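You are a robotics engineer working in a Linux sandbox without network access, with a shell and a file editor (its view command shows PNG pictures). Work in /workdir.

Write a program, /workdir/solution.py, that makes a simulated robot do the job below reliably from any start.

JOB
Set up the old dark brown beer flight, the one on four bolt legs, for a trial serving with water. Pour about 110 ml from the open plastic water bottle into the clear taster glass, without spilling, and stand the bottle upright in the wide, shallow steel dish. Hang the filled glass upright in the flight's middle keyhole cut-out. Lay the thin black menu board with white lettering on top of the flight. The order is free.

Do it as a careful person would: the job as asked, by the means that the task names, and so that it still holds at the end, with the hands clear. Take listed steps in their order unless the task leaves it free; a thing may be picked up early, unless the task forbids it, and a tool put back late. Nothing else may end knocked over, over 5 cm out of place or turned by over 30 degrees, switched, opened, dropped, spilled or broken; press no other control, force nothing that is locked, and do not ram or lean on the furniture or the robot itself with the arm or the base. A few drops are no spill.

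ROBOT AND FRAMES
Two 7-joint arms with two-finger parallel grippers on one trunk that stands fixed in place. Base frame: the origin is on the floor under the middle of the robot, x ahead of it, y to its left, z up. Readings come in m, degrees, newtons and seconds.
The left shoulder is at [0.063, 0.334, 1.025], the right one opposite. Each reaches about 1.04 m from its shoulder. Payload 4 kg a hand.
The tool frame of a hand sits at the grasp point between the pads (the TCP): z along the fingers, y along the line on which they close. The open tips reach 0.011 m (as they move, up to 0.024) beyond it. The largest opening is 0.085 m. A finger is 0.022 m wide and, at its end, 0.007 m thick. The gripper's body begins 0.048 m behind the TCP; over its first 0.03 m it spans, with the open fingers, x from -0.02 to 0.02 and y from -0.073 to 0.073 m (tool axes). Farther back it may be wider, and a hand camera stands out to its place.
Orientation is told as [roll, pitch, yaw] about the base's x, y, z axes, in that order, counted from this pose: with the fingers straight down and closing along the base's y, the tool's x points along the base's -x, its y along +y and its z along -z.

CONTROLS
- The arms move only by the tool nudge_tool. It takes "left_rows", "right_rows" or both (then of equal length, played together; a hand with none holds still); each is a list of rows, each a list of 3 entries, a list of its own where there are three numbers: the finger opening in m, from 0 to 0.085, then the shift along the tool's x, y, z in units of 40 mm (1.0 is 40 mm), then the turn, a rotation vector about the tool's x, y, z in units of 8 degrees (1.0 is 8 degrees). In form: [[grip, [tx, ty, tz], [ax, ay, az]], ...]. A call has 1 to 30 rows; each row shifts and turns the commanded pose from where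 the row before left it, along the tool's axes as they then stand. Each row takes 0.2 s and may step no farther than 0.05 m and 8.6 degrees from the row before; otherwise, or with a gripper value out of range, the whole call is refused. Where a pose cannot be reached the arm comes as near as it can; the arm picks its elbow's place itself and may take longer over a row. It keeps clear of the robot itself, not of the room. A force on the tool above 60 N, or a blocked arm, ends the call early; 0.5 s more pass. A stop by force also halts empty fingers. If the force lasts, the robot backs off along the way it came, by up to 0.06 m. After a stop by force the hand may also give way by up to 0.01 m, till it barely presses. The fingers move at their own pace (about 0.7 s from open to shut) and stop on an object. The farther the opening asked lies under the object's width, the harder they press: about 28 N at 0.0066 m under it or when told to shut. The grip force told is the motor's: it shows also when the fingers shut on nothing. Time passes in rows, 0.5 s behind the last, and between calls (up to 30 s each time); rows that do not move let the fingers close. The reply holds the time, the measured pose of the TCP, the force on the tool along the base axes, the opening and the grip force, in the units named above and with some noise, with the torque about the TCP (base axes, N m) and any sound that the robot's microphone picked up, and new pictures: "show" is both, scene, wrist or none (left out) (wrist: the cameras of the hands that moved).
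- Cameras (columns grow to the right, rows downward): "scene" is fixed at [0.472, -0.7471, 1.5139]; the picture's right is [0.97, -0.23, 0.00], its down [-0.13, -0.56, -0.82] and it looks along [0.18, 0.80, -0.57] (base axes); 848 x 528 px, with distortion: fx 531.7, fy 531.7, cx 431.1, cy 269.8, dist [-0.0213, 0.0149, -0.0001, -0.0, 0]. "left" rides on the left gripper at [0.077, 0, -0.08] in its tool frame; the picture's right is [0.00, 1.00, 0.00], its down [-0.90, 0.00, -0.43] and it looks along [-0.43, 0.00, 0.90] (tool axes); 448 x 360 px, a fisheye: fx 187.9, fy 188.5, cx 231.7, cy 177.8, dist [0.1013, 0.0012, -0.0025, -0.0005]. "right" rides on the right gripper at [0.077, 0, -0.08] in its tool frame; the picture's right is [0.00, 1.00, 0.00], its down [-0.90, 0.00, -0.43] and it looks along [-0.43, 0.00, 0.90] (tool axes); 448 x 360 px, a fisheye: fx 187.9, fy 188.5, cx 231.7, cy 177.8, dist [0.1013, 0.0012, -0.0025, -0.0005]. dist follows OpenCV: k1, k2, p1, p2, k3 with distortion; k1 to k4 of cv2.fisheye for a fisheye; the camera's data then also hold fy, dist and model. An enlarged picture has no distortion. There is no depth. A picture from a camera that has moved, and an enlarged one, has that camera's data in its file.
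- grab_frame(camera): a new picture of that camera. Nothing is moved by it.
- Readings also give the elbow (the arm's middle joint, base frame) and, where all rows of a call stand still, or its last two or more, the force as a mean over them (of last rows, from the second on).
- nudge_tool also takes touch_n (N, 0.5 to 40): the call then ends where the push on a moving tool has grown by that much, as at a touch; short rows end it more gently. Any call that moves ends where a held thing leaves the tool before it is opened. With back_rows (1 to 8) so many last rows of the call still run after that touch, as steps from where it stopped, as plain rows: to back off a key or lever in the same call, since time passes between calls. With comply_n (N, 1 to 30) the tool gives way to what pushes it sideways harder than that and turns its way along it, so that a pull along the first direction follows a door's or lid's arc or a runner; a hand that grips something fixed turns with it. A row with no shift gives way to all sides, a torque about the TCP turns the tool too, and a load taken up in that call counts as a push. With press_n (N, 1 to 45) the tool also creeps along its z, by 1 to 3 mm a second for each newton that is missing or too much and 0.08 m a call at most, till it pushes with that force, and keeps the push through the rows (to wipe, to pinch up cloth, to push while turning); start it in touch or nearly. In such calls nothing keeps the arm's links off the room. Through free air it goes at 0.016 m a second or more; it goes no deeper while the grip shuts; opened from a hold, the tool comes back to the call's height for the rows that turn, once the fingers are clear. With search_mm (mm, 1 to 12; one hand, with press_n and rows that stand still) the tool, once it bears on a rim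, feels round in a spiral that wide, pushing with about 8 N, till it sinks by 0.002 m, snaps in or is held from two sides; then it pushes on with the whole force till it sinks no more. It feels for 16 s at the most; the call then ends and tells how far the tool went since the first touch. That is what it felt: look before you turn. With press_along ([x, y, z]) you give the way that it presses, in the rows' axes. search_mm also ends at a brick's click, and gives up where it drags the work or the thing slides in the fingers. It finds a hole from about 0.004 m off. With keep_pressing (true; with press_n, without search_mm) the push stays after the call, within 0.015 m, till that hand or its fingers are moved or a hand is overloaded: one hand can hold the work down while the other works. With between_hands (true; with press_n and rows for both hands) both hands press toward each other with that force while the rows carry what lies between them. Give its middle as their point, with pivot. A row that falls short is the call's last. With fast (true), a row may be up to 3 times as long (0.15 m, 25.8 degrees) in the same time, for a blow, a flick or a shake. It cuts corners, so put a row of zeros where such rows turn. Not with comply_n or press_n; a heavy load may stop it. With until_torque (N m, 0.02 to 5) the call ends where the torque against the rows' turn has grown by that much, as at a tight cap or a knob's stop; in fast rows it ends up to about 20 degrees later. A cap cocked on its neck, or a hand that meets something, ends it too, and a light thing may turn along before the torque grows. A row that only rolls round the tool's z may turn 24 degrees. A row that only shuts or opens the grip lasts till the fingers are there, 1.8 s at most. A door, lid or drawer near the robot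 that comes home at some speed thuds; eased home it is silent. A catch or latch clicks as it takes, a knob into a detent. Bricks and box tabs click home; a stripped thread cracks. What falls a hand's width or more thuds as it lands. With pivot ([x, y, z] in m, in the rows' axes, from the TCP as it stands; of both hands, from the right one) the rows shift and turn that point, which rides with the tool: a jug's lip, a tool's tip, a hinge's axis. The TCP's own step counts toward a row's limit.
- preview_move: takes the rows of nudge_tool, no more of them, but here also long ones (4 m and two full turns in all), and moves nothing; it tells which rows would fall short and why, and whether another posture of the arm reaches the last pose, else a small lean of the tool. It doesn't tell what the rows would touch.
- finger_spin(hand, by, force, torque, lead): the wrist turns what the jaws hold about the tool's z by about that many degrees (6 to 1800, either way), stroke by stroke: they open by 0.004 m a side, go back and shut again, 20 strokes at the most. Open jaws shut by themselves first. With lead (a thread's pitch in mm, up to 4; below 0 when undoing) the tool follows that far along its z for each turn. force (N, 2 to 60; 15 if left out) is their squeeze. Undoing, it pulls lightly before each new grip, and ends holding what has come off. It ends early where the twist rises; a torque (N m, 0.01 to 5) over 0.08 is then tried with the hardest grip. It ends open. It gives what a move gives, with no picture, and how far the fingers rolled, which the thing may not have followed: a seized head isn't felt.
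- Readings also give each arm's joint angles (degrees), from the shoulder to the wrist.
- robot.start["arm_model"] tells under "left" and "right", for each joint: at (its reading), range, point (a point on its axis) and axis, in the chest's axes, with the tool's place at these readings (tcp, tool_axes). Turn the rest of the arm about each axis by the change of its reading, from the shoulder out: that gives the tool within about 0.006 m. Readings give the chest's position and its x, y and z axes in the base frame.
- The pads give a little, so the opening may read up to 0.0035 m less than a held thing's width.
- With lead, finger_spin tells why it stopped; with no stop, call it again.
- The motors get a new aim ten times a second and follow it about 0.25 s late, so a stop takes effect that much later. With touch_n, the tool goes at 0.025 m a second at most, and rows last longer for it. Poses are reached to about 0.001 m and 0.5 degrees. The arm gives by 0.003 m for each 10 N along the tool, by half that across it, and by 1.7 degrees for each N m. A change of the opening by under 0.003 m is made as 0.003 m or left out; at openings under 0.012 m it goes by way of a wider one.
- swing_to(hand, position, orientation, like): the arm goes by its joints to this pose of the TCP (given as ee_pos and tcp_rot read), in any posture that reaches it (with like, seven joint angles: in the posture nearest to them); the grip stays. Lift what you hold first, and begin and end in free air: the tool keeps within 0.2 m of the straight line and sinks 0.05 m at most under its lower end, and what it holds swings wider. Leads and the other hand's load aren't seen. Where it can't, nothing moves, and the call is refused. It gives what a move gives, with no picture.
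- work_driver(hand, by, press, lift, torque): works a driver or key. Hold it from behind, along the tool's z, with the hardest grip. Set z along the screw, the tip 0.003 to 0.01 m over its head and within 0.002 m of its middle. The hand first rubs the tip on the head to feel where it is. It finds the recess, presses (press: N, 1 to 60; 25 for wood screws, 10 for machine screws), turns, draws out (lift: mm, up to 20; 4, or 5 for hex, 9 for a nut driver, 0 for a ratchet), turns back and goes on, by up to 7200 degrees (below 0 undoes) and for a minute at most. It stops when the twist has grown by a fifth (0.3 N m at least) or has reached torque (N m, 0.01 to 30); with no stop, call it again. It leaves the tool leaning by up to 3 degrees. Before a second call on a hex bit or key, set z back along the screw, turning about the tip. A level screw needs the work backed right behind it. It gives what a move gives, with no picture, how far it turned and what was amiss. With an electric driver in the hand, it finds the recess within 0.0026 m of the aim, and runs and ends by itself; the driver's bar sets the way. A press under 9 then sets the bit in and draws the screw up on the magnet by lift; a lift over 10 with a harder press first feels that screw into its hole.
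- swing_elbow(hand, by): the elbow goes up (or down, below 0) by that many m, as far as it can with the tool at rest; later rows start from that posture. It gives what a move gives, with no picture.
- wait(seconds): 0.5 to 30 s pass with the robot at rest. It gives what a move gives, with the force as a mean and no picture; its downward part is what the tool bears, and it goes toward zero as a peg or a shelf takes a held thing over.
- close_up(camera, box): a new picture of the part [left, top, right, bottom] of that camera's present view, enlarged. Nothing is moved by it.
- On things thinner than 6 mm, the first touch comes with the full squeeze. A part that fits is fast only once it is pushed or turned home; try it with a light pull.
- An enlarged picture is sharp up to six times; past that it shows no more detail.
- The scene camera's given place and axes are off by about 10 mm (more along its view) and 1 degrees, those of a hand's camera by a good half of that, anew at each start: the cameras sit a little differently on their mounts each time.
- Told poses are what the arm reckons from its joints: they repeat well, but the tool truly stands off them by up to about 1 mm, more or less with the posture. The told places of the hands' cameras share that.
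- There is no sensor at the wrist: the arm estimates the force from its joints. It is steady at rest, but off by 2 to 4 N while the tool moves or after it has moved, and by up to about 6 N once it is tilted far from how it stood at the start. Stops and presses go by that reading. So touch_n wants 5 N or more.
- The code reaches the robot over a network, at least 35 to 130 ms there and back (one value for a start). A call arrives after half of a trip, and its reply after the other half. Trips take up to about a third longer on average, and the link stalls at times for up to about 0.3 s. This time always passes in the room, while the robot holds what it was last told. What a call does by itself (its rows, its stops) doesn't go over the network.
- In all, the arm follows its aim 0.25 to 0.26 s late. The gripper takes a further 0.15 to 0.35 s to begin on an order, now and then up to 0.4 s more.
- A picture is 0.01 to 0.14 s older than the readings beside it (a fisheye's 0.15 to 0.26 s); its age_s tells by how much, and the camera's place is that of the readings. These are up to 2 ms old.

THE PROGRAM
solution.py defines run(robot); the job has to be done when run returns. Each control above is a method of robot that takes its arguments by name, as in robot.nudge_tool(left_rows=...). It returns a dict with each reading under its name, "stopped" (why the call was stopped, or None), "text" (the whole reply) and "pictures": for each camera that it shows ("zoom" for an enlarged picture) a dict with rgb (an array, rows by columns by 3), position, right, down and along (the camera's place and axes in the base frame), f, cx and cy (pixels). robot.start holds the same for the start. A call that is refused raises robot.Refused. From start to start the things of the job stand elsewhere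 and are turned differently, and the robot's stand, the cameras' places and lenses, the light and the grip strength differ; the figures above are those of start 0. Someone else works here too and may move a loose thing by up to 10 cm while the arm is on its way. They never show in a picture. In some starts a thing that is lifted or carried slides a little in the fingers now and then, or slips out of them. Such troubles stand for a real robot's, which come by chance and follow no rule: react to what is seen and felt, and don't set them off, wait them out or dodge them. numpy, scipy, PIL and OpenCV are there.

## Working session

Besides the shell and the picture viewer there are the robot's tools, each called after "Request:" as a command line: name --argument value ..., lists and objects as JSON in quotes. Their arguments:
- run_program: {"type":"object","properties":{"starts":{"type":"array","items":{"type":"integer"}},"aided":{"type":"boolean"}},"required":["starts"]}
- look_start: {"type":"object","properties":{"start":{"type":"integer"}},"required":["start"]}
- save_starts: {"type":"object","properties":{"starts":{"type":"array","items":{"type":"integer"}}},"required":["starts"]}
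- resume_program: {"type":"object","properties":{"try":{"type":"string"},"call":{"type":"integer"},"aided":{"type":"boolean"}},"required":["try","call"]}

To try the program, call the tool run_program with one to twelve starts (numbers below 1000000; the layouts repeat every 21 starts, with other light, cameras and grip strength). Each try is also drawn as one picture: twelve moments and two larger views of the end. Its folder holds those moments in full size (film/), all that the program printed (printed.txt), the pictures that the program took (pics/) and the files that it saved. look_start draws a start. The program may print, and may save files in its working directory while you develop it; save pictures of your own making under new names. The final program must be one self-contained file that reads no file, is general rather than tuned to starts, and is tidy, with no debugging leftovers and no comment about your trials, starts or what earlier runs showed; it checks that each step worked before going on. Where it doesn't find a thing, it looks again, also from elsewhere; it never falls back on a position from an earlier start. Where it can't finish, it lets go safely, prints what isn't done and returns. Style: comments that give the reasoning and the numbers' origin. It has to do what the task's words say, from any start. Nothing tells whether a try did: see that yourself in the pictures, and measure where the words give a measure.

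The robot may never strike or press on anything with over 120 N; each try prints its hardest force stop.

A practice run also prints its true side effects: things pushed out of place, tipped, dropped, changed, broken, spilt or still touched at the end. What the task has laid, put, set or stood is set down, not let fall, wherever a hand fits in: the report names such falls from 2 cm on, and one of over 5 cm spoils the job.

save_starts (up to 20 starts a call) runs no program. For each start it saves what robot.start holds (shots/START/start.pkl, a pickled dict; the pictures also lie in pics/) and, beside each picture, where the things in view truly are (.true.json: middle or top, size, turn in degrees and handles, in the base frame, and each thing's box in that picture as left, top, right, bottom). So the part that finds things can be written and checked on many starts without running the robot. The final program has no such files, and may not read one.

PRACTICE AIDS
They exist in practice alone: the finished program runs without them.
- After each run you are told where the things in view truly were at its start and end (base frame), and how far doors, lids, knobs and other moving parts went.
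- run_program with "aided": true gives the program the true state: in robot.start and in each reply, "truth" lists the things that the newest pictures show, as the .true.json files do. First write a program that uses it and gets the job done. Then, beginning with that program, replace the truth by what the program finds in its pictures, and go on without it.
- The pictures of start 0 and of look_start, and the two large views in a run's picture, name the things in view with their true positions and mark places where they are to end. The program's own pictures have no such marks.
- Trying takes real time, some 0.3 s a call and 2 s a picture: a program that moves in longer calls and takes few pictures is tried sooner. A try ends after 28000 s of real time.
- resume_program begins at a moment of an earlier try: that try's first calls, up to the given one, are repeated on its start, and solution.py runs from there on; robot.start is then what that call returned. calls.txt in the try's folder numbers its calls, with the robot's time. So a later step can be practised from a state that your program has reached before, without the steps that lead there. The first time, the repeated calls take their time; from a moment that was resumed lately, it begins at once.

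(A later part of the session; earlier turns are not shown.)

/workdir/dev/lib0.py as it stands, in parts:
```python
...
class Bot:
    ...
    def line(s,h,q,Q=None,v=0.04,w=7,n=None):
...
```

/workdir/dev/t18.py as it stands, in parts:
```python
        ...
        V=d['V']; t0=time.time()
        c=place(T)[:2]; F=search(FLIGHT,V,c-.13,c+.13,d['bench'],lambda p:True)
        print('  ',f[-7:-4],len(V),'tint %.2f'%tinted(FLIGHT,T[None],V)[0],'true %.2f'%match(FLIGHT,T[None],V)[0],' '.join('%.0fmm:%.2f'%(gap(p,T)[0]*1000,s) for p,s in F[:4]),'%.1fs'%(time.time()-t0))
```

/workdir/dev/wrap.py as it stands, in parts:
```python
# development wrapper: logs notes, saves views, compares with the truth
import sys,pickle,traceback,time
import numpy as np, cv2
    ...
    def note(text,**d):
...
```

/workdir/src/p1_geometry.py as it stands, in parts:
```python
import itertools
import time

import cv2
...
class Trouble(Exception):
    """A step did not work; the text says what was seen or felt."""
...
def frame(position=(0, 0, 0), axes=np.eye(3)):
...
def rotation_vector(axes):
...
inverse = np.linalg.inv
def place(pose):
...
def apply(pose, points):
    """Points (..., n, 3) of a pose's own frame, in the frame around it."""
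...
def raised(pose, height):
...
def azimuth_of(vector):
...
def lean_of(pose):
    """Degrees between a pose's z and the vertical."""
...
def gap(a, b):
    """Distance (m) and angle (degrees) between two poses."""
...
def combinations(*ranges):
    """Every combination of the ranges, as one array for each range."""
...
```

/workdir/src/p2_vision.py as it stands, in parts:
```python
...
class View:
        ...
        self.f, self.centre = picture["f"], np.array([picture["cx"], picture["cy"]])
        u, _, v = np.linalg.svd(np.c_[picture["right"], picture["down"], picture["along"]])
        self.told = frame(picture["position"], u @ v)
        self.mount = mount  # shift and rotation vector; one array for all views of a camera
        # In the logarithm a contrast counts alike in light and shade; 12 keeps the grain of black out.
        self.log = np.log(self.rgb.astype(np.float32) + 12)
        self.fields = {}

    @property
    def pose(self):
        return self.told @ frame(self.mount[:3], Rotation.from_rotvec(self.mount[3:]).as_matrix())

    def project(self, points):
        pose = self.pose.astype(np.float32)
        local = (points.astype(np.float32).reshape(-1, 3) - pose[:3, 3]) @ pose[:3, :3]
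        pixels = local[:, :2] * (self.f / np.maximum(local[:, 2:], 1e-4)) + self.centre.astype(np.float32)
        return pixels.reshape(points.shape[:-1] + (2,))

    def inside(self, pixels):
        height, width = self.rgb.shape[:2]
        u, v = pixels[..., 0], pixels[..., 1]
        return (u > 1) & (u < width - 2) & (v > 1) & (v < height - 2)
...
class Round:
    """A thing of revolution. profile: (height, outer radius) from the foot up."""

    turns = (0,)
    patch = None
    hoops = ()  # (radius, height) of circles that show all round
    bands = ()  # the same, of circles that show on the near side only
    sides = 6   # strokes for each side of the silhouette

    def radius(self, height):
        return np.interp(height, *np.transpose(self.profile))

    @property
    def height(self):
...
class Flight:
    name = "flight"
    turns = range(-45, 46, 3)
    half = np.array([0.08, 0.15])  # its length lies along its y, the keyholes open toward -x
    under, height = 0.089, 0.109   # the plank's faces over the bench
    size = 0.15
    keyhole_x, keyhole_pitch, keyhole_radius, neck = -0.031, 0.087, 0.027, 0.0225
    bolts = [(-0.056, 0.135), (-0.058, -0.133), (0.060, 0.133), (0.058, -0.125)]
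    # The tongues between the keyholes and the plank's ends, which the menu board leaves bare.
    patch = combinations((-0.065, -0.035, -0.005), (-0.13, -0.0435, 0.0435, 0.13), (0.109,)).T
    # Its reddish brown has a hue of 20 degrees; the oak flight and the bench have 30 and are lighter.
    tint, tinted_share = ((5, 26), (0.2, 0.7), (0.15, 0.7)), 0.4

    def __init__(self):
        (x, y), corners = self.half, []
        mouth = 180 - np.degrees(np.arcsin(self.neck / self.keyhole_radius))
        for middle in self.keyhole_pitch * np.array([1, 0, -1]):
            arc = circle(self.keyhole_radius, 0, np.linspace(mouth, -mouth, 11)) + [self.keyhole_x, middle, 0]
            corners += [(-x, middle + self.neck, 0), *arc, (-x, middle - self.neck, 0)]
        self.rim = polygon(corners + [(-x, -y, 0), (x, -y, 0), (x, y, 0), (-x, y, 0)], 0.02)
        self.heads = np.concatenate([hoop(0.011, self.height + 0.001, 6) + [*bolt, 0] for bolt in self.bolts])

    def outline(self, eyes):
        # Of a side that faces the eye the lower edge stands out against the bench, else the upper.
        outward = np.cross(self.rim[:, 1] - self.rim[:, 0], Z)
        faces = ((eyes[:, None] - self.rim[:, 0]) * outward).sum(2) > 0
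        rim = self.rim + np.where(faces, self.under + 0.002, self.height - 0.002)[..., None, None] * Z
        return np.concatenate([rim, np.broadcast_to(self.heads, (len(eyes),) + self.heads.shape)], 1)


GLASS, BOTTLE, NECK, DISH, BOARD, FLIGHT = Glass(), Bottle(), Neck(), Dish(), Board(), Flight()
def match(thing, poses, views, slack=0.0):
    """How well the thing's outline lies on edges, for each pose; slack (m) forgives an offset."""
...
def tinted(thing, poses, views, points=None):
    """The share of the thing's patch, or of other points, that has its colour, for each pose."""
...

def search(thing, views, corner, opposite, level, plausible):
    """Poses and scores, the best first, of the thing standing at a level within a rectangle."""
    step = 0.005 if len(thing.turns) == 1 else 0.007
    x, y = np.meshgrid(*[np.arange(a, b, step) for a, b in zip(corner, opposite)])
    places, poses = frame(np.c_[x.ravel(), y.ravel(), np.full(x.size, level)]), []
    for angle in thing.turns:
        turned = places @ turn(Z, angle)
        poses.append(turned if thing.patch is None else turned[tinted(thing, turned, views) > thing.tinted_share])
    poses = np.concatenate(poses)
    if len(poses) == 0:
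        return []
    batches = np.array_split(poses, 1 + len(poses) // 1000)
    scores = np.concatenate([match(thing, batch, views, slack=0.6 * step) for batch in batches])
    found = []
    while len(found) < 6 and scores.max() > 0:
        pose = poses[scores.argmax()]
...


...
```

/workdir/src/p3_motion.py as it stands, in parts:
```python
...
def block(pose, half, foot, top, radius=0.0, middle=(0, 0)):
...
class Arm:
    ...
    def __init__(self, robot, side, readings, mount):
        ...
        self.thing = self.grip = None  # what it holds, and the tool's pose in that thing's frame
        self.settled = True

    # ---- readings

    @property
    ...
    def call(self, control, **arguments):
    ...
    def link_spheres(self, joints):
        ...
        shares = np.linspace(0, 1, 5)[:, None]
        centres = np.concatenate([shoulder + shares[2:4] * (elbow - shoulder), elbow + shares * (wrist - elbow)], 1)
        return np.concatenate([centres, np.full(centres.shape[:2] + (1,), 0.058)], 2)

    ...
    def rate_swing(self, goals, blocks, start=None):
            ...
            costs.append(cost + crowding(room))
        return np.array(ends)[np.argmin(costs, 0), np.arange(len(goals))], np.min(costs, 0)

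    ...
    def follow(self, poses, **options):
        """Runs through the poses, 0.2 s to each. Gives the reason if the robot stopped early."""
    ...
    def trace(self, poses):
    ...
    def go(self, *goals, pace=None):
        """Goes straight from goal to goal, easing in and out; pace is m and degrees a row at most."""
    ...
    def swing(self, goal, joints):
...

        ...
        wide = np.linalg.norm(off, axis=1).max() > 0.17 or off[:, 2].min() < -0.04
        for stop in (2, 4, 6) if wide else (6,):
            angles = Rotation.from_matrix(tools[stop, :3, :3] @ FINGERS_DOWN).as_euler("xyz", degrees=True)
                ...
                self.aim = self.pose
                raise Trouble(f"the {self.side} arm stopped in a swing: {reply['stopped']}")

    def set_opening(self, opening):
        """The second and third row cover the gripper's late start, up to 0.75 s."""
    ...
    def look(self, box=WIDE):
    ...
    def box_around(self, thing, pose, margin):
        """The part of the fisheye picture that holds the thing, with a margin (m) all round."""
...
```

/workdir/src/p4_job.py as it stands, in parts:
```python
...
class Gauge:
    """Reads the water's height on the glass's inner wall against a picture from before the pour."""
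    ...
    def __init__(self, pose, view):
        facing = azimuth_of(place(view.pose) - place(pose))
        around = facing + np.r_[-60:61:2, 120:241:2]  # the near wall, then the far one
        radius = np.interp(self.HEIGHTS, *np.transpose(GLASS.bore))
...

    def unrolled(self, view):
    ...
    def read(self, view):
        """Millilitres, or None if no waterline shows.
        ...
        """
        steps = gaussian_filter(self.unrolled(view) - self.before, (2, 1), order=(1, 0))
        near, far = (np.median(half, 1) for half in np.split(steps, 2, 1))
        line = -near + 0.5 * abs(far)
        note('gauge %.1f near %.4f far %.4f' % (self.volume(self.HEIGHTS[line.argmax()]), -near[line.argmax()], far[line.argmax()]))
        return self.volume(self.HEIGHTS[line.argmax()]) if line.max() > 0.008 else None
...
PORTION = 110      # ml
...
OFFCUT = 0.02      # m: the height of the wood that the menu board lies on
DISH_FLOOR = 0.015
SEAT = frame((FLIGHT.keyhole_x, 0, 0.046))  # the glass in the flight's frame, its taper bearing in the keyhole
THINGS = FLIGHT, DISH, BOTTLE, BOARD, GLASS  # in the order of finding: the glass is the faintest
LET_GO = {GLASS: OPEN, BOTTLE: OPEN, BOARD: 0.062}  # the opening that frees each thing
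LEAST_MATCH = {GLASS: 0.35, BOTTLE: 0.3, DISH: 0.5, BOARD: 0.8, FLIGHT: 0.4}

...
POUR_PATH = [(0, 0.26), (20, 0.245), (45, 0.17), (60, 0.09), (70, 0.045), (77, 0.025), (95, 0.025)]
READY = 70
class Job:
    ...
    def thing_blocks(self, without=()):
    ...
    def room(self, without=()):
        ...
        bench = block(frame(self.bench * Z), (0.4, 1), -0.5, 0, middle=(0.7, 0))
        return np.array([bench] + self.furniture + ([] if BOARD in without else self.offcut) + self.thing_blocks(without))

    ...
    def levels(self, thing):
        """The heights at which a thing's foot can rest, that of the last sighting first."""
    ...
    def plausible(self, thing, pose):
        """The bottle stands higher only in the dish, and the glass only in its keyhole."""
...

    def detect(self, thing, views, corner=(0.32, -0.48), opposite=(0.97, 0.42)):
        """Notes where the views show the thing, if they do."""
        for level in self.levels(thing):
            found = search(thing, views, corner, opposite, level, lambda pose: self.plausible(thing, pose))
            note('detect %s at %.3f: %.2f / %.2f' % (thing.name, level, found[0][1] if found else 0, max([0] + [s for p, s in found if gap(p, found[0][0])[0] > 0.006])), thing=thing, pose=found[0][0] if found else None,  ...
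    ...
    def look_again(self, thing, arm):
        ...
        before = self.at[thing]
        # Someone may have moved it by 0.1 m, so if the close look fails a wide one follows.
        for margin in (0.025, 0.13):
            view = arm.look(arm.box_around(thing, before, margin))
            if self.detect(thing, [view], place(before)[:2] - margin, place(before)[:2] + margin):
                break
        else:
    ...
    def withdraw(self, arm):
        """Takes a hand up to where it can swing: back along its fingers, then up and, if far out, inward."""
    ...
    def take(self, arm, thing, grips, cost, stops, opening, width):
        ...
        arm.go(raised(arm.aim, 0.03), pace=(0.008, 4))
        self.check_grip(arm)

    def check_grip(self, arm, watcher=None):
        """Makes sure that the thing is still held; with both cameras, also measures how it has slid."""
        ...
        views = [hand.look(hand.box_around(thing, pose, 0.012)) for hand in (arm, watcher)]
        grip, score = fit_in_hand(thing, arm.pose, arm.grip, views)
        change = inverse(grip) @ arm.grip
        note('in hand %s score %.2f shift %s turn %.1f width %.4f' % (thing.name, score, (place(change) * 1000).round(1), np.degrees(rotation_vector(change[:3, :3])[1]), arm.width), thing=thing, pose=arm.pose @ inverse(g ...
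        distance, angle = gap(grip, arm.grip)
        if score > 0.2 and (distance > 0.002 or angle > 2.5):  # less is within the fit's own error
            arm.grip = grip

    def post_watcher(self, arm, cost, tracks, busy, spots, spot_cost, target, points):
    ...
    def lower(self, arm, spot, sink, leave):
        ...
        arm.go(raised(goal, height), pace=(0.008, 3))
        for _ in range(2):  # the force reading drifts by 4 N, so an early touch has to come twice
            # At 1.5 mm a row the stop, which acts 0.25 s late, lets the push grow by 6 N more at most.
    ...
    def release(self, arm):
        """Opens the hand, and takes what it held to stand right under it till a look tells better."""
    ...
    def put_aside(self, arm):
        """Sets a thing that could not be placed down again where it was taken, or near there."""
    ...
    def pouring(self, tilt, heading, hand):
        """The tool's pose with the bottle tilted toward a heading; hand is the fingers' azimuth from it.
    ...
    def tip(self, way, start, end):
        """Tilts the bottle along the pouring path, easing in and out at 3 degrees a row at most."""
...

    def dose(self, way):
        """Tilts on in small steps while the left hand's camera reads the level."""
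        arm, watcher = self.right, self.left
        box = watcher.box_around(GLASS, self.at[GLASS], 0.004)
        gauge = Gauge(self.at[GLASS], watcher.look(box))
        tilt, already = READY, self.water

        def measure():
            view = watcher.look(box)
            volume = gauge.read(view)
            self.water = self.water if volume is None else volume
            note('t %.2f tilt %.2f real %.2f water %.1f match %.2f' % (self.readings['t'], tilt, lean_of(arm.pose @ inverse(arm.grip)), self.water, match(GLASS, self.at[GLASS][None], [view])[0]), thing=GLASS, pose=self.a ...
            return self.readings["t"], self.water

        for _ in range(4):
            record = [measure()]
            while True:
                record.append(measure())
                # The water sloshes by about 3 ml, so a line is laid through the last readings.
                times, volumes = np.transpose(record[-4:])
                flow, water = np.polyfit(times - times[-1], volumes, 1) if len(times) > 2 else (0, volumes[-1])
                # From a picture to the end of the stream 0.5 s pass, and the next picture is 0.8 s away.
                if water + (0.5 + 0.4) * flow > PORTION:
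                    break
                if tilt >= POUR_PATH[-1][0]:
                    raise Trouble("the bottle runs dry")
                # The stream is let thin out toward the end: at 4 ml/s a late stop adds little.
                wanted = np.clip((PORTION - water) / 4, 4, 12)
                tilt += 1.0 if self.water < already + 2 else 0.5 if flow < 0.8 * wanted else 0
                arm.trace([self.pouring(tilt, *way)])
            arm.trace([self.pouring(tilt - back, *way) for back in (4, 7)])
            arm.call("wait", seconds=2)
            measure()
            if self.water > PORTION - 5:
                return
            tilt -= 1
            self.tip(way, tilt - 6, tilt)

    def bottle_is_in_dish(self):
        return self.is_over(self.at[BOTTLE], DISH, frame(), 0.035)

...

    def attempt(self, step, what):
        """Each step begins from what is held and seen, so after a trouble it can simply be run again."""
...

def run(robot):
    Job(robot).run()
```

```bash
cd /workdir; python3 - <<'E'
def sub(p,a,b,n=1):
    s=open(p).read(); assert s.count(a)>=1,(p,a); assert n!=1 or s.count(a)==1,(p,a,s.count(a)); open(p,'w').write(s.replace(a,b))
V,M,J='src/p2_vision.py','src/p3_motion.py','src/p4_job.py'
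sub(V,'''def search(thing, views, corner, opposite, level, plausible):
    """Poses and scores, the best first, of the thing standing at a level within a rectangle."""''','''def search(thing, views, corner, opposite, level, plausible, by_colour):
    """Poses and scores, the best first, of the thing standing at a level within a rectangle."""''')
sub(V,"poses.append(turned if thing.patch is None else turned[tinted(thing, turned, views) > thing.tinted_share])",
      "poses.append(turned[tinted(thing, turned, views) > thing.tinted_share] if by_colour else turned)")
sub(V,"    patch = None\n","")
sub(V,'''    # The tongues between the keyholes and the plank's ends, which the menu board leaves bare.
    patch = combinations((-0.065, -0.035, -0.005), (-0.13, -0.0435, 0.0435, 0.13), (0.109,)).T''','''    patch = combinations((-0.035, 0.005, 0.04), (-0.13, -0.0435, 0.0435, 0.13), (0.109,)).T  # between the keyholes''')
sub(J,'''    def detect(self, thing, views, corner=(0.32, -0.48), opposite=(0.97, 0.42)):
        """Notes where the views show the thing, if they do."""
        for level in self.levels(thing):
            found = search(thing, views, corner, opposite, level, lambda pose: self.plausible(thing, pose))''','''    def detect(self, thing, views, reach=None):
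        """Notes where the views show the thing, if they do: anywhere, or within reach of its last place."""
        by_colour = thing in (BOTTLE, BOARD, FLIGHT)
        if thing is FLIGHT and thing in self.at:
            # Its colour told it from the oak flight, but from the side a sheen hides that. And as
            # its keyholes repeat, the places one keyhole to the left and right always have to compete.
            by_colour, reach = False, MOVED
        area = WORKPLACE if reach is None else place(self.at[thing])[:2] + [[-reach], [reach]]
        for level in self.levels(thing):
            found = search(thing, views, *area, level, lambda pose: self.plausible(thing, pose), by_colour)''')
sub(J,'''        # Someone may have moved it by 0.1 m, so if the close look fails a wide one follows.
        for margin in (0.025, 0.13):
            view = arm.look(arm.box_around(thing, before, margin))
            if self.detect(thing, [view], place(before)[:2] - margin, place(before)[:2] + margin):
                break''','''        for margin in (0.025, MOVED):  # a close look, and if that fails a wide one
            if self.detect(thing, [arm.look(arm.box_around(thing, before, margin))], margin):
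                break''')
sub(J,'''DISH_FLOOR = 0.015
''','''DISH_FLOOR = 0.015
MOVED = 0.13       # m: someone may move a thing by 0.1
WORKPLACE = (0.32, -0.48), (0.97, 0.42)  # the corners of the bench's part that the hands can reach
MAST = block(frame(-0.05 * X), (0, 0), 0, 2, 0.06)  # it stands on the trunk, between the shoulders
''')
sub(J,"return np.array([bench] + self.furniture + ([] if BOARD in without else self.offcut) + self.thing_blocks(without))",
      "offcut = [] if BOARD in without else self.offcut\n        return np.array([bench, MAST] + self.furniture + offcut + self.thing_blocks(without))")
a='''        grip, score = fit_in_hand(thing, arm.pose, arm.grip, views)
        change = inverse(grip) @ arm.grip
        note('in hand %s score %.2f shift %s turn %.1f width %.4f' % (thing.name, score, (place(change) * 1000).round(1), np.degrees(rotation_vector(change[:3, :3])[1]), arm.width), thing=thing, pose=arm.pose @ inverse(grip), views=views, tool=arm.pose, grip=arm.grip)
        distance, angle = gap(grip, arm.grip)
        if score > 0.2 and (distance > 0.002 or angle > 2.5):  # less is within the fit's own error
            arm.grip = grip
'''
b='''        seen = (held_bottle if thing is BOTTLE else held_glass)(arm.pose, pose, views)
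        note('in hand %s %s width %.4f' % (thing.name, 'NOT SEEN' if seen is None else 'shift %s turn %.1f' % ((place(inverse(inverse(seen) @ arm.pose) @ arm.grip) * 1000).round(1), gap(pose, seen)[1]), arm.width), thing=thing, pose=seen, views=views, tool=arm.pose, grip=arm.grip)
        if seen is not None:
            ends = np.outer((0, thing.height), Z)
            if np.linalg.norm(apply(seen, ends) - apply(pose, ends), axis=1).max() > 0.002:  # the fit's own error
                arm.grip = inverse(seen) @ arm.pose
'''
sub(J,a,b)
a=open(J).read(); i=a.index("        for _ in range(2):  # the force reading drifts"); j=a.index("        self.check_grip(arm)\n        self.release(arm)")
a=a[:i]+'''        unloaded = arm.force
        for _ in range(3):
            # At 1.5 mm a row the stop, which acts 0.25 s late, lets the push grow by 6 N more at most.
            heights = np.linspace(height, -sink, 2 + int((height + sink) / 0.0015))[1:]
            arm.follow(raised(goal, heights), touch_n=7)
            height = place(arm.pose)[2] - place(goal)[2]
            arm.aim = raised(goal, height)
            note('down: short %.4f push %s joints %s' % (height, (arm.force - unloaded).round(1), arm.joints))
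            if height < 0.005:
                break
            # An early touch is on one side of the keyhole, so the hand gives way: 1.4 mm for 7 N.
            goal = frame(0.0002 * (arm.force - unloaded) * (1, 1, 0)) @ goal
            arm.go(raised(goal, height))
'''+a[j:]
open(J,'w').write(a)
sub(M,'''    @property
    def holding(self):''','''    @property
    def force(self):
        return np.array(self.readings[self.side + "_contact_force"], float)

    @property
    def holding(self):''')
sub(M,"centres = np.concatenate([shoulder + shares[2:4] * (elbow - shoulder), elbow + shares * (wrist - elbow)], 1)",
      "centres = np.concatenate([shoulder + shares[:4] * (elbow - shoulder), elbow + shares * (wrist - elbow)], 1)")
sub(M,"        self.settled = True\n\n    # ---- readings","        self.settled = True\n        self.failed_swings = []\n\n    # ---- readings")
sub(M,'''        return np.array(ends)[np.argmin(costs, 0), np.arange(len(goals))], np.min(costs, 0)''','''        shunned = sum(8.0 * (gap(goals, goal)[0] < 0.05) for goal in self.failed_swings)
        return np.array(ends)[np.argmin(costs, 0), np.arange(len(goals))], np.min(costs, 0) + shunned''')
sub(M,'''        for stop in (2, 4, 6) if wide else (6,):''','''        self.failed_swings.append(goal)  # until it has worked
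        for stop in (2, 4, 6) if wide else (6,):''')
sub(M,'''raise Trouble(f"the {self.side} arm stopped in a swing: {reply['stopped']}")
''','''raise Trouble(f"the {self.side} arm stopped in a swing: {reply['stopped']}")
        self.failed_swings.pop()
''')
a=open(J).read(); i=a.index("    def attempt(self"); j=a.index("def run(robot)")
a=a[:i]+'''    def attempt(self, what, *parts):
        """Each step begins from what is held and seen, so after a trouble it can simply be run again."""
        for self.retries in range(6):
            try:
                for part in parts:
                    part()
                return True
            except Trouble as trouble:
                print(f"Trouble while trying to {what}: {trouble}.")
        return False

    def free_hands(self):
        for arm in (self.left, self.right):
            if arm.holding:
                self.put_aside(arm)
            elif arm.thing is not None:
                self.release(arm)
        for arm in (self.left, self.right):
            self.withdraw(arm)

    def run(self):
        """The board goes first, while the flight is bare and no water can be spilt."""
        steps = {"look over the bench": self.survey, "lay the menu board on the flight": self.lay_board,
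                 "pour the water": self.pour, "stand the bottle in the dish": self.stand_bottle,
                 "hang the glass": self.hang_glass}
        undone = list(itertools.dropwhile(lambda what: self.attempt(what, self.recover, steps[what]), steps))
        if self.bench is not None and not self.attempt("free the hands", self.free_hands):
            undone.append("free the hands")
        print("Not done: " + "; ".join(undone) + "." if undone else f"Done, with {self.water:.0f} ml in the glass.")


'''+a[j:]
open(J,'w').write(a)
a=open(J).read(); i=a.index("    def dose(self"); j=a.index("    def bottle_is_in_dish")
a=a[:i]+'''    def dose(self, way):
        """Tilts on in small steps while the left hand's camera reads the level."""
        arm, watcher = self.right, self.left
        box = watcher.box_around(GLASS, self.at[GLASS], 0.004)
        gauge = Gauge(self.at[GLASS], watcher.look(box))
        tilt, already = READY, self.water

        def measure():
            volume = gauge.read(watcher.look(box))
            self.water = self.water if volume is None else volume
            note('t %.2f tilt %.2f real %.2f water %.1f' % (self.readings['t'], tilt, lean_of(arm.pose @ inverse(arm.grip)), self.water))
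            return self.readings["t"], self.water

        for _ in range(4):  # the pour, and top-ups if it falls short
            record = [measure()]
            try:
                while True:
                    record.append(measure())
                    # The water sloshes by about 3 ml, so a line is laid through the last readings.
                    times, volumes = np.transpose(record[-4:])
                    flow, water = np.polyfit(times - times[-1], volumes, 1) if len(times) > 2 else (0, volumes[-1])
                    # From a picture to the end of the stream 0.5 s pass, and the next picture is 0.8 s away.
                    if water + (0.5 + 0.4) * flow > PORTION:
                        break
                    if tilt >= POUR_PATH[-1][0]:
                        raise Trouble("the bottle runs dry")
                    # The stream is let thin out toward the end: at 4 ml/s a late stop adds little.
                    wanted = np.clip((PORTION - water) / 4, 4, 12)
                    tilt += 1.0 if self.water < already + 2 else 0.5 if flow < 0.8 * wanted else 0
                    arm.trace([self.pouring(tilt, *way)])
                    self.check_grip(arm)
            finally:  # whatever ends the pour, the stream is cut at once
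                arm.trace([self.pouring(tilt - back, *way) for back in (4, 7)])
            arm.call("wait", seconds=2)
            measure()
            if self.water > PORTION - 5:
                return
            tilt -= 1
            self.tip(way, tilt - 6, tilt)

'''+a[j:]
open(J,'w').write(a)
sub(J,'''        facing = azimuth_of(place(view.pose) - place(pose))
''','''        self.pose, self.match = pose, match(GLASS, pose[None], [view])[0]
        facing = azimuth_of(place(view.pose) - place(pose))
''')
sub(J,'''        steps = gaussian_filter(self.unrolled(view)''','''        if match(GLASS, self.pose[None], [view])[0] < 0.5 * self.match:
            raise Trouble("the glass has moved")
        steps = gaussian_filter(self.unrolled(view)''')
sub(J,"-near[line.argmax()], far[line.argmax()]))","-near[line.argmax()], far[line.argmax()]), thing=GLASS, pose=None, views=[view])")
sub('src/p1_geometry.py',"import time\n","")
E
sed -i 's/^import sys,pickle,traceback,time/import sys,pickle,traceback,time/' dev/wrap.py
cat > dev/lg.sh <<'E'
#!/bin/bash
# short log of a run
for d in "$@"; do echo "== $d"; grep -v -E "gauge|^c[0-9]+ [0-9.]+ t |watch the|park the|swing (left|right)|grip check|STOPPED nudge_tool: stopped in row [0-9]+ \((left|right) hand\): the force on the tool changed by as much" /workdir/runs/$d/log.txt | sed -E 's/ pos \[[^]]*\]//; s/joints \[.*//; s/ +/ /g' | cut -c1-170; grep -E "^c[0-9]+ [0-9.]+ t " /workdir/runs/$d/log.txt | awk '$10>0{printf "%s/%s ", $6+0,$10}'; echo; done
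E
cd dev; sed -i "s/d\['bench'\],lambda p:True)/d['bench'],lambda p:True,len(V)>5)/" t18.py; python3 t18.py 016_start1 017_start7 017_start9 017_start17 017_start4 | awk 'NR<36 || NR%4==0'
```

```text
016_start1
   001 10 tint 0.90 true 0.69 1mm:0.73 2mm:0.73 87mm:0.42 87mm:0.42 6.4s
   009 1 tint 0.58 true 0.50 2mm:0.73 3mm:0.73 2mm:0.73 86mm:0.48 1.6s
017_start7
   001 10 tint 0.94 true 0.78 1mm:0.82 1mm:0.82 87mm:0.46 88mm:0.44 7.4s
   008 1 tint 0.70 true 0.55 2mm:0.78 89mm:0.50 89mm:0.50 84mm:0.35 1.5s
   057 1 tint 0.38 true 0.42 3mm:0.70 3mm:0.70 90mm:0.49 13mm:0.40 1.5s
017_start9
   001 10 tint 0.98 true 0.76 1mm:0.84 1mm:0.84 88mm:0.48 89mm:0.48 9.3s
   008 1 tint 0.67 true 0.66 1mm:0.79 2mm:0.79 88mm:0.49 88mm:0.49 1.6s
   058 1 tint 0.58 true 0.61 2mm:0.68 2mm:0.67 87mm:0.46 94mm:0.35 2.0s
   059 1 tint 0.58 true 0.68 2mm:0.78 2mm:0.78 87mm:0.50 18mm:0.44 1.5s
   060 1 tint 0.25 true 0.49 2mm:0.63 89mm:0.41 110mm:0.35 96mm:0.33 1.3s
017_start17
   001 10 tint 0.95 true 0.75 1mm:0.75 1mm:0.75 88mm:0.48 88mm:0.48 7.0s
   008 1 tint 0.97 true 0.62 1mm:0.63 1mm:0.63 88mm:0.46 99mm:0.36 1.3s
   057 1 tint 0.50 true 0.49 3mm:0.70 2mm:0.70 89mm:0.43 89mm:0.43 1.6s
   058 1 tint 0.58 true 0.71 2mm:0.74 1mm:0.74 1mm:0.74 89mm:0.50 1.5s
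   059 1 tint 0.42 true 0.42 3mm:0.59 3mm:0.59 90mm:0.45 97mm:0.33 1.5s
017_start4
   001 10 tint 0.92 true 0.75 0mm:0.75 1mm:0.75 1mm:0.75 88mm:0.43 5.4s
   008 1 tint 0.70 true 0.49 1mm:0.55 87mm:0.33 15mm:0.31 27mm:0.31 1.4s
   056 1 tint 0.35 true 0.58 1mm:0.58 1mm:0.58 86mm:0.40 126mm:0.26 1.7s
   057 1 tint 0.16 true 0.54 1mm:0.57 2mm:0.56 86mm:0.35 16mm:0.31 1.4s
   058 2 tint 0.46 true 0.47 1mm:0.48 0mm:0.48 89mm:0.33 49mm:0.31 3.0s
   059 3 tint 0.45 true 0.47 1mm:0.48 1mm:0.48 88mm:0.32 49mm:0.31 4.1s
   060 4 tint 0.42 true 0.46 1mm:0.47 0mm:0.47 89mm:0.32 50mm:0.31 4.9s
   061 2 tint 0.40 true 0.46 1mm:0.48 1mm:0.48 93mm:0.31 49mm:0.30 2.2s
   062 3 tint 0.40 true 0.46 1mm:0.47 1mm:0.47 49mm:0.30 93mm:0.30 3.4s
   063 4 tint 0.37 true 0.46 1mm:0.47 1mm:0.47 93mm:0.29 117mm:0.29 5.4s
   064 2 tint 0.41 true 0.60 1mm:0.62 1mm:0.62 1mm:0.62 87mm:0.48 2.1s
   065 1 tint 0.33 true 0.38 2mm:0.47 62mm:0.37 93mm:0.36 82mm:0.34 1.1s
   066 1 tint 0.22 true 0.41 2mm:0.43 2mm:0.43 62mm:0.31 98mm:0.31 1.3s
   067 2 tint 0.14 true 0.44 1mm:0.45 1mm:0.45 1mm:0.45 89mm:0.33 2.4s
   068 3 tint 0.21 true 0.40 2mm:0.42 1mm:0.42 1mm:0.42 2mm:0.42 3.5s
   069 4 tint 0.18 true 0.41 2mm:0.42 2mm:0.42 1mm:0.42 1mm:0.42 5.8s
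   073 2 tint 0.30 true 0.36 2mm:0.37 16mm:0.34 61mm:0.31 61mm:0.31 2.8s
   077 3 tint 0.32 true 0.35 1mm:0.37 17mm:0.32 58mm:0.29 57mm:0.29 4.1s
   081 4 tint 0.29 true 0.35 1mm:0.37 16mm:0.31 58mm:0.31 57mm:0.31 6.0s
   085 2 tint 0.11 true 0.44 6mm:0.47 6mm:0.47 6mm:0.47 89mm:0.34 2.9s
   089 3 tint 0.22 true 0.43 1mm:0.44 1mm:0.44 87mm:0.25 76mm:0.22 3.5s
```

```bash
cd /workdir/dev; python3 -c "import ds"; (python3 plan_test.py q 0 1 2 3 4 5 6 7 8 9 10 > /tmp/a.txt &  python3 plan_test.py q 11 12 13 14 15 16 17 18 19 20 > /tmp/b.txt; wait); cat /tmp/a.txt /tmp/b.txt | cut -c1-250
```

```text
0 ok 11s 9/12 0.7 | 14/162 12.3 | 37/117 0.1 | 35/117 2.2 | 24/80 2.7 | 15/144 1.1 | 22/68 0.6 | 84/9792 1.9 | 39/171 1.0 | 17/117 0.2 | 14/117 4.4 | 36/60 1.1 | 70/117 2.8 | 12/117 0.1 | 12/117 4.4
1 ok 9s 8/12 2.9 | 7/162 15.4 | 25/117 0.1 | 23/117 2.8 | 40/80 1.4 | 52/144 5.2 | 32/68 0.8 | 88/9792 6.0 | 91/171 1.8 | 16/117 0.2 | 13/117 4.4 | 43/60 1.4 | 82/117 2.5 | 8/117 0.1 | 8/117 4.3
2 ok 9s 7/12 1.4 | 7/162 15.4 | 28/117 0.1 | 26/117 2.8 | 45/80 1.5 | 65/144 0.8 | 32/68 0.7 | 88/9792 1.5 | 76/171 1.2 | 24/117 0.1 | 24/117 4.4 | 44/60 1.3 | 84/117 2.5 | 13/117 0.1 | 13/117 4.3
3 ok 11s 9/12 0.7 | 15/162 12.3 | 37/117 0.1 | 35/117 2.2 | 56/80 1.9 | 14/144 0.9 | 32/68 0.7 | 113/9792 1.7 | 54/171 1.2 | 49/117 0.1 | 49/117 3.6 | 44/60 1.0 | 78/117 2.8 | 12/117 0.1 | 12/117 4.4
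4 ok 11s 10/12 0.7 | 36/162 9.2 | 43/117 0.0 | 43/117 1.5 | 43/80 2.5 | 43/144 0.8 | 28/68 0.7 | 83/9792 1.6 | 71/171 1.1 | 45/117 0.1 | 45/117 3.8 | 35/60 1.2 | 86/117 2.9 | 16/117 0.0 | 16/117 4.4
5 ok 11s 9/12 0.7 | 20/162 12.3 | 37/117 0.1 | 35/117 2.2 | 36/80 1.7 | 14/144 0.9 | 24/68 0.7 | 79/9792 1.6 | 36/171 1.1 | 16/117 0.2 | 16/117 4.4 | 45/60 1.1 | 74/117 2.8 | 12/117 0.1 | 12/117 4.4
6 ok 11s 10/12 0.8 | 20/162 12.3 | 33/117 0.1 | 31/117 2.2 | 35/80 1.8 | 17/144 1.0 | 16/68 0.8 | 91/9792 1.8 | 54/171 0.9 | 30/117 0.1 | 27/117 4.5 | 19/60 1.8 | 69/117 2.8 | 11/117 0.1 | 11/117 4.4
7 ok 11s 7/12 1.4 | 7/162 15.4 | 28/117 0.1 | 26/117 2.8 | 35/80 1.9 | 46/144 11.5 | 24/68 0.6 | 35/9792 12.3 | 93/171 0.9 | 40/117 0.1 | 40/117 3.3 | 35/60 1.1 | 63/117 2.6 | 13/117 0.1 | 11/117 4.3
8 ok 11s 8/12 3.0 | 7/162 15.4 | 25/117 0.1 | 23/117 2.8 | 40/80 3.2 | 13/144 0.8 | 36/68 0.7 | 142/9792 1.6 | 97/171 1.1 | 50/117 0.1 | 49/117 3.1 | 46/60 1.2 | 82/117 2.6 | 8/117 0.1 | 8/117 4.3
9 ok 12s 10/12 0.8 | 26/162 12.3 | 33/117 0.1 | 31/117 2.2 | 55/80 2.0 | 58/144 0.9 | 28/68 0.8 | 59/9792 2.2 | 52/171 1.2 | 25/117 0.1 | 24/117 4.4 | 39/60 1.6 | 83/117 2.5 | 8/117 0.2 | 8/117 4.4
10 ok 11s 8/12 3.0 | 5/162 15.4 | 25/117 0.1 | 23/117 2.8 | 53/80 1.3 | 39/144 1.2 | 28/68 0.7 | 96/9792 2.1 | 75/171 1.3 | 17/117 0.2 | 14/117 4.4 | 43/60 1.0 | 72/117 2.7 | 8/117 0.1 | 8/117 4.3
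11 ok 11s 10/12 0.8 | 20/162 12.3 | 33/117 0.1 | 31/117 2.2 | 41/80 2.4 | 23/144 0.9 | 32/68 0.7 | 119/9792 1.6 | 109/171 0.8 | 52/117 0.1 | 52/117 3.9 | 43/60 1.2 | 77/117 2.6 | 11/117 0.1 | 11/117 4.4
12 ok 11s 10/12 0.8 | 19/162 12.3 | 33/117 0.1 | 31/117 2.2 | 42/80 1.4 | 30/144 1.3 | 32/68 0.7 | 60/9792 2.1 | 88/171 1.2 | 24/117 0.1 | 23/117 4.4 | 41/60 1.0 | 68/117 3.2 | 29/117 0.1 | 25/117 4.3
13 ok 9s 10/12 0.8 | 26/162 12.3 | 33/117 0.1 | 31/117 2.2 | 28/80 1.9 | 14/144 1.0 | 28/68 0.7 | 80/9792 1.7 | 62/171 1.1 | 27/117 0.1 | 24/117 4.1 | 43/60 1.2 | 77/117 2.7 | 11/117 0.1 | 11/117 4.4
14 ok 11s 12/12 2.1 | 30/162 12.3 | 30/117 0.1 | 29/117 2.3 | 38/80 1.3 | 50/144 2.0 | 34/68 0.7 | 55/9792 2.8 | 94/171 1.9 | 27/117 0.1 | 24/117 4.1 | 47/60 1.3 | 74/117 2.7 | 7/117 0.2 | 7/117 4.4
15 ok 11s 12/12 2.2 | 26/162 12.3 | 30/117 0.1 | 23/117 2.9 | 44/80 1.0 | 15/144 0.8 | 22/68 0.7 | 103/9792 1.6 | 60/171 1.1 | 32/117 0.2 | 29/117 4.5 | 30/60 1.0 | 67/117 2.8 | 25/117 0.1 | 21/117 4.4
16 ok 10s 12/12 2.2 | 33/162 12.3 | 30/117 0.1 | 23/117 2.9 | 37/80 1.6 | 56/144 1.6 | 32/68 0.8 | 40/9792 2.3 | 126/171 1.0 | 36/117 0.2 | 36/117 4.1 | 42/60 1.6 | 79/117 3.1 | 27/117 0.1 | 25/117 4.4
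17 ok 11s 10/12 0.7 | 36/162 9.2 | 43/117 0.0 | 43/117 1.5 | 43/80 2.3 | 51/144 0.8 | 26/68 0.7 | 64/9792 1.6 | 36/171 1.1 | 23/117 0.2 | 20/117 4.4 | 36/60 1.4 | 85/117 2.8 | 16/117 0.0 | 16/117 4.4
18 ok 11s 10/12 0.8 | 26/162 12.3 | 33/117 0.1 | 31/117 2.2 | 46/80 1.1 | 12/144 0.8 | 28/68 0.8 | 111/9792 1.6 | 36/171 1.3 | 18/117 0.2 | 15/117 4.4 | 43/60 1.6 | 79/117 3.0 | 29/117 0.1 | 27/117 4.3
19 ok 11s 9/12 0.7 | 20/162 12.3 | 37/117 0.1 | 35/117 2.2 | 28/80 2.0 | 14/144 1.0 | 28/68 0.7 | 120/9792 1.7 | 57/171 1.3 | 16/117 0.2 | 13/117 4.4 | 41/60 1.3 | 87/117 2.6 | 12/117 0.1 | 12/117 4.4
20 ok 11s 9/12 0.7 | 15/162 12.3 | 37/117 0.1 | 35/117 2.2 | 35/80 1.4 | 39/144 0.8 | 20/68 0.5 | 50/9792 1.6 | 93/171 1.0 | 29/117 0.2 | 29/117 4.4 | 28/60 1.1 | 69/117 2.7 | 12/117 0.1 | 12/117 4.4
```

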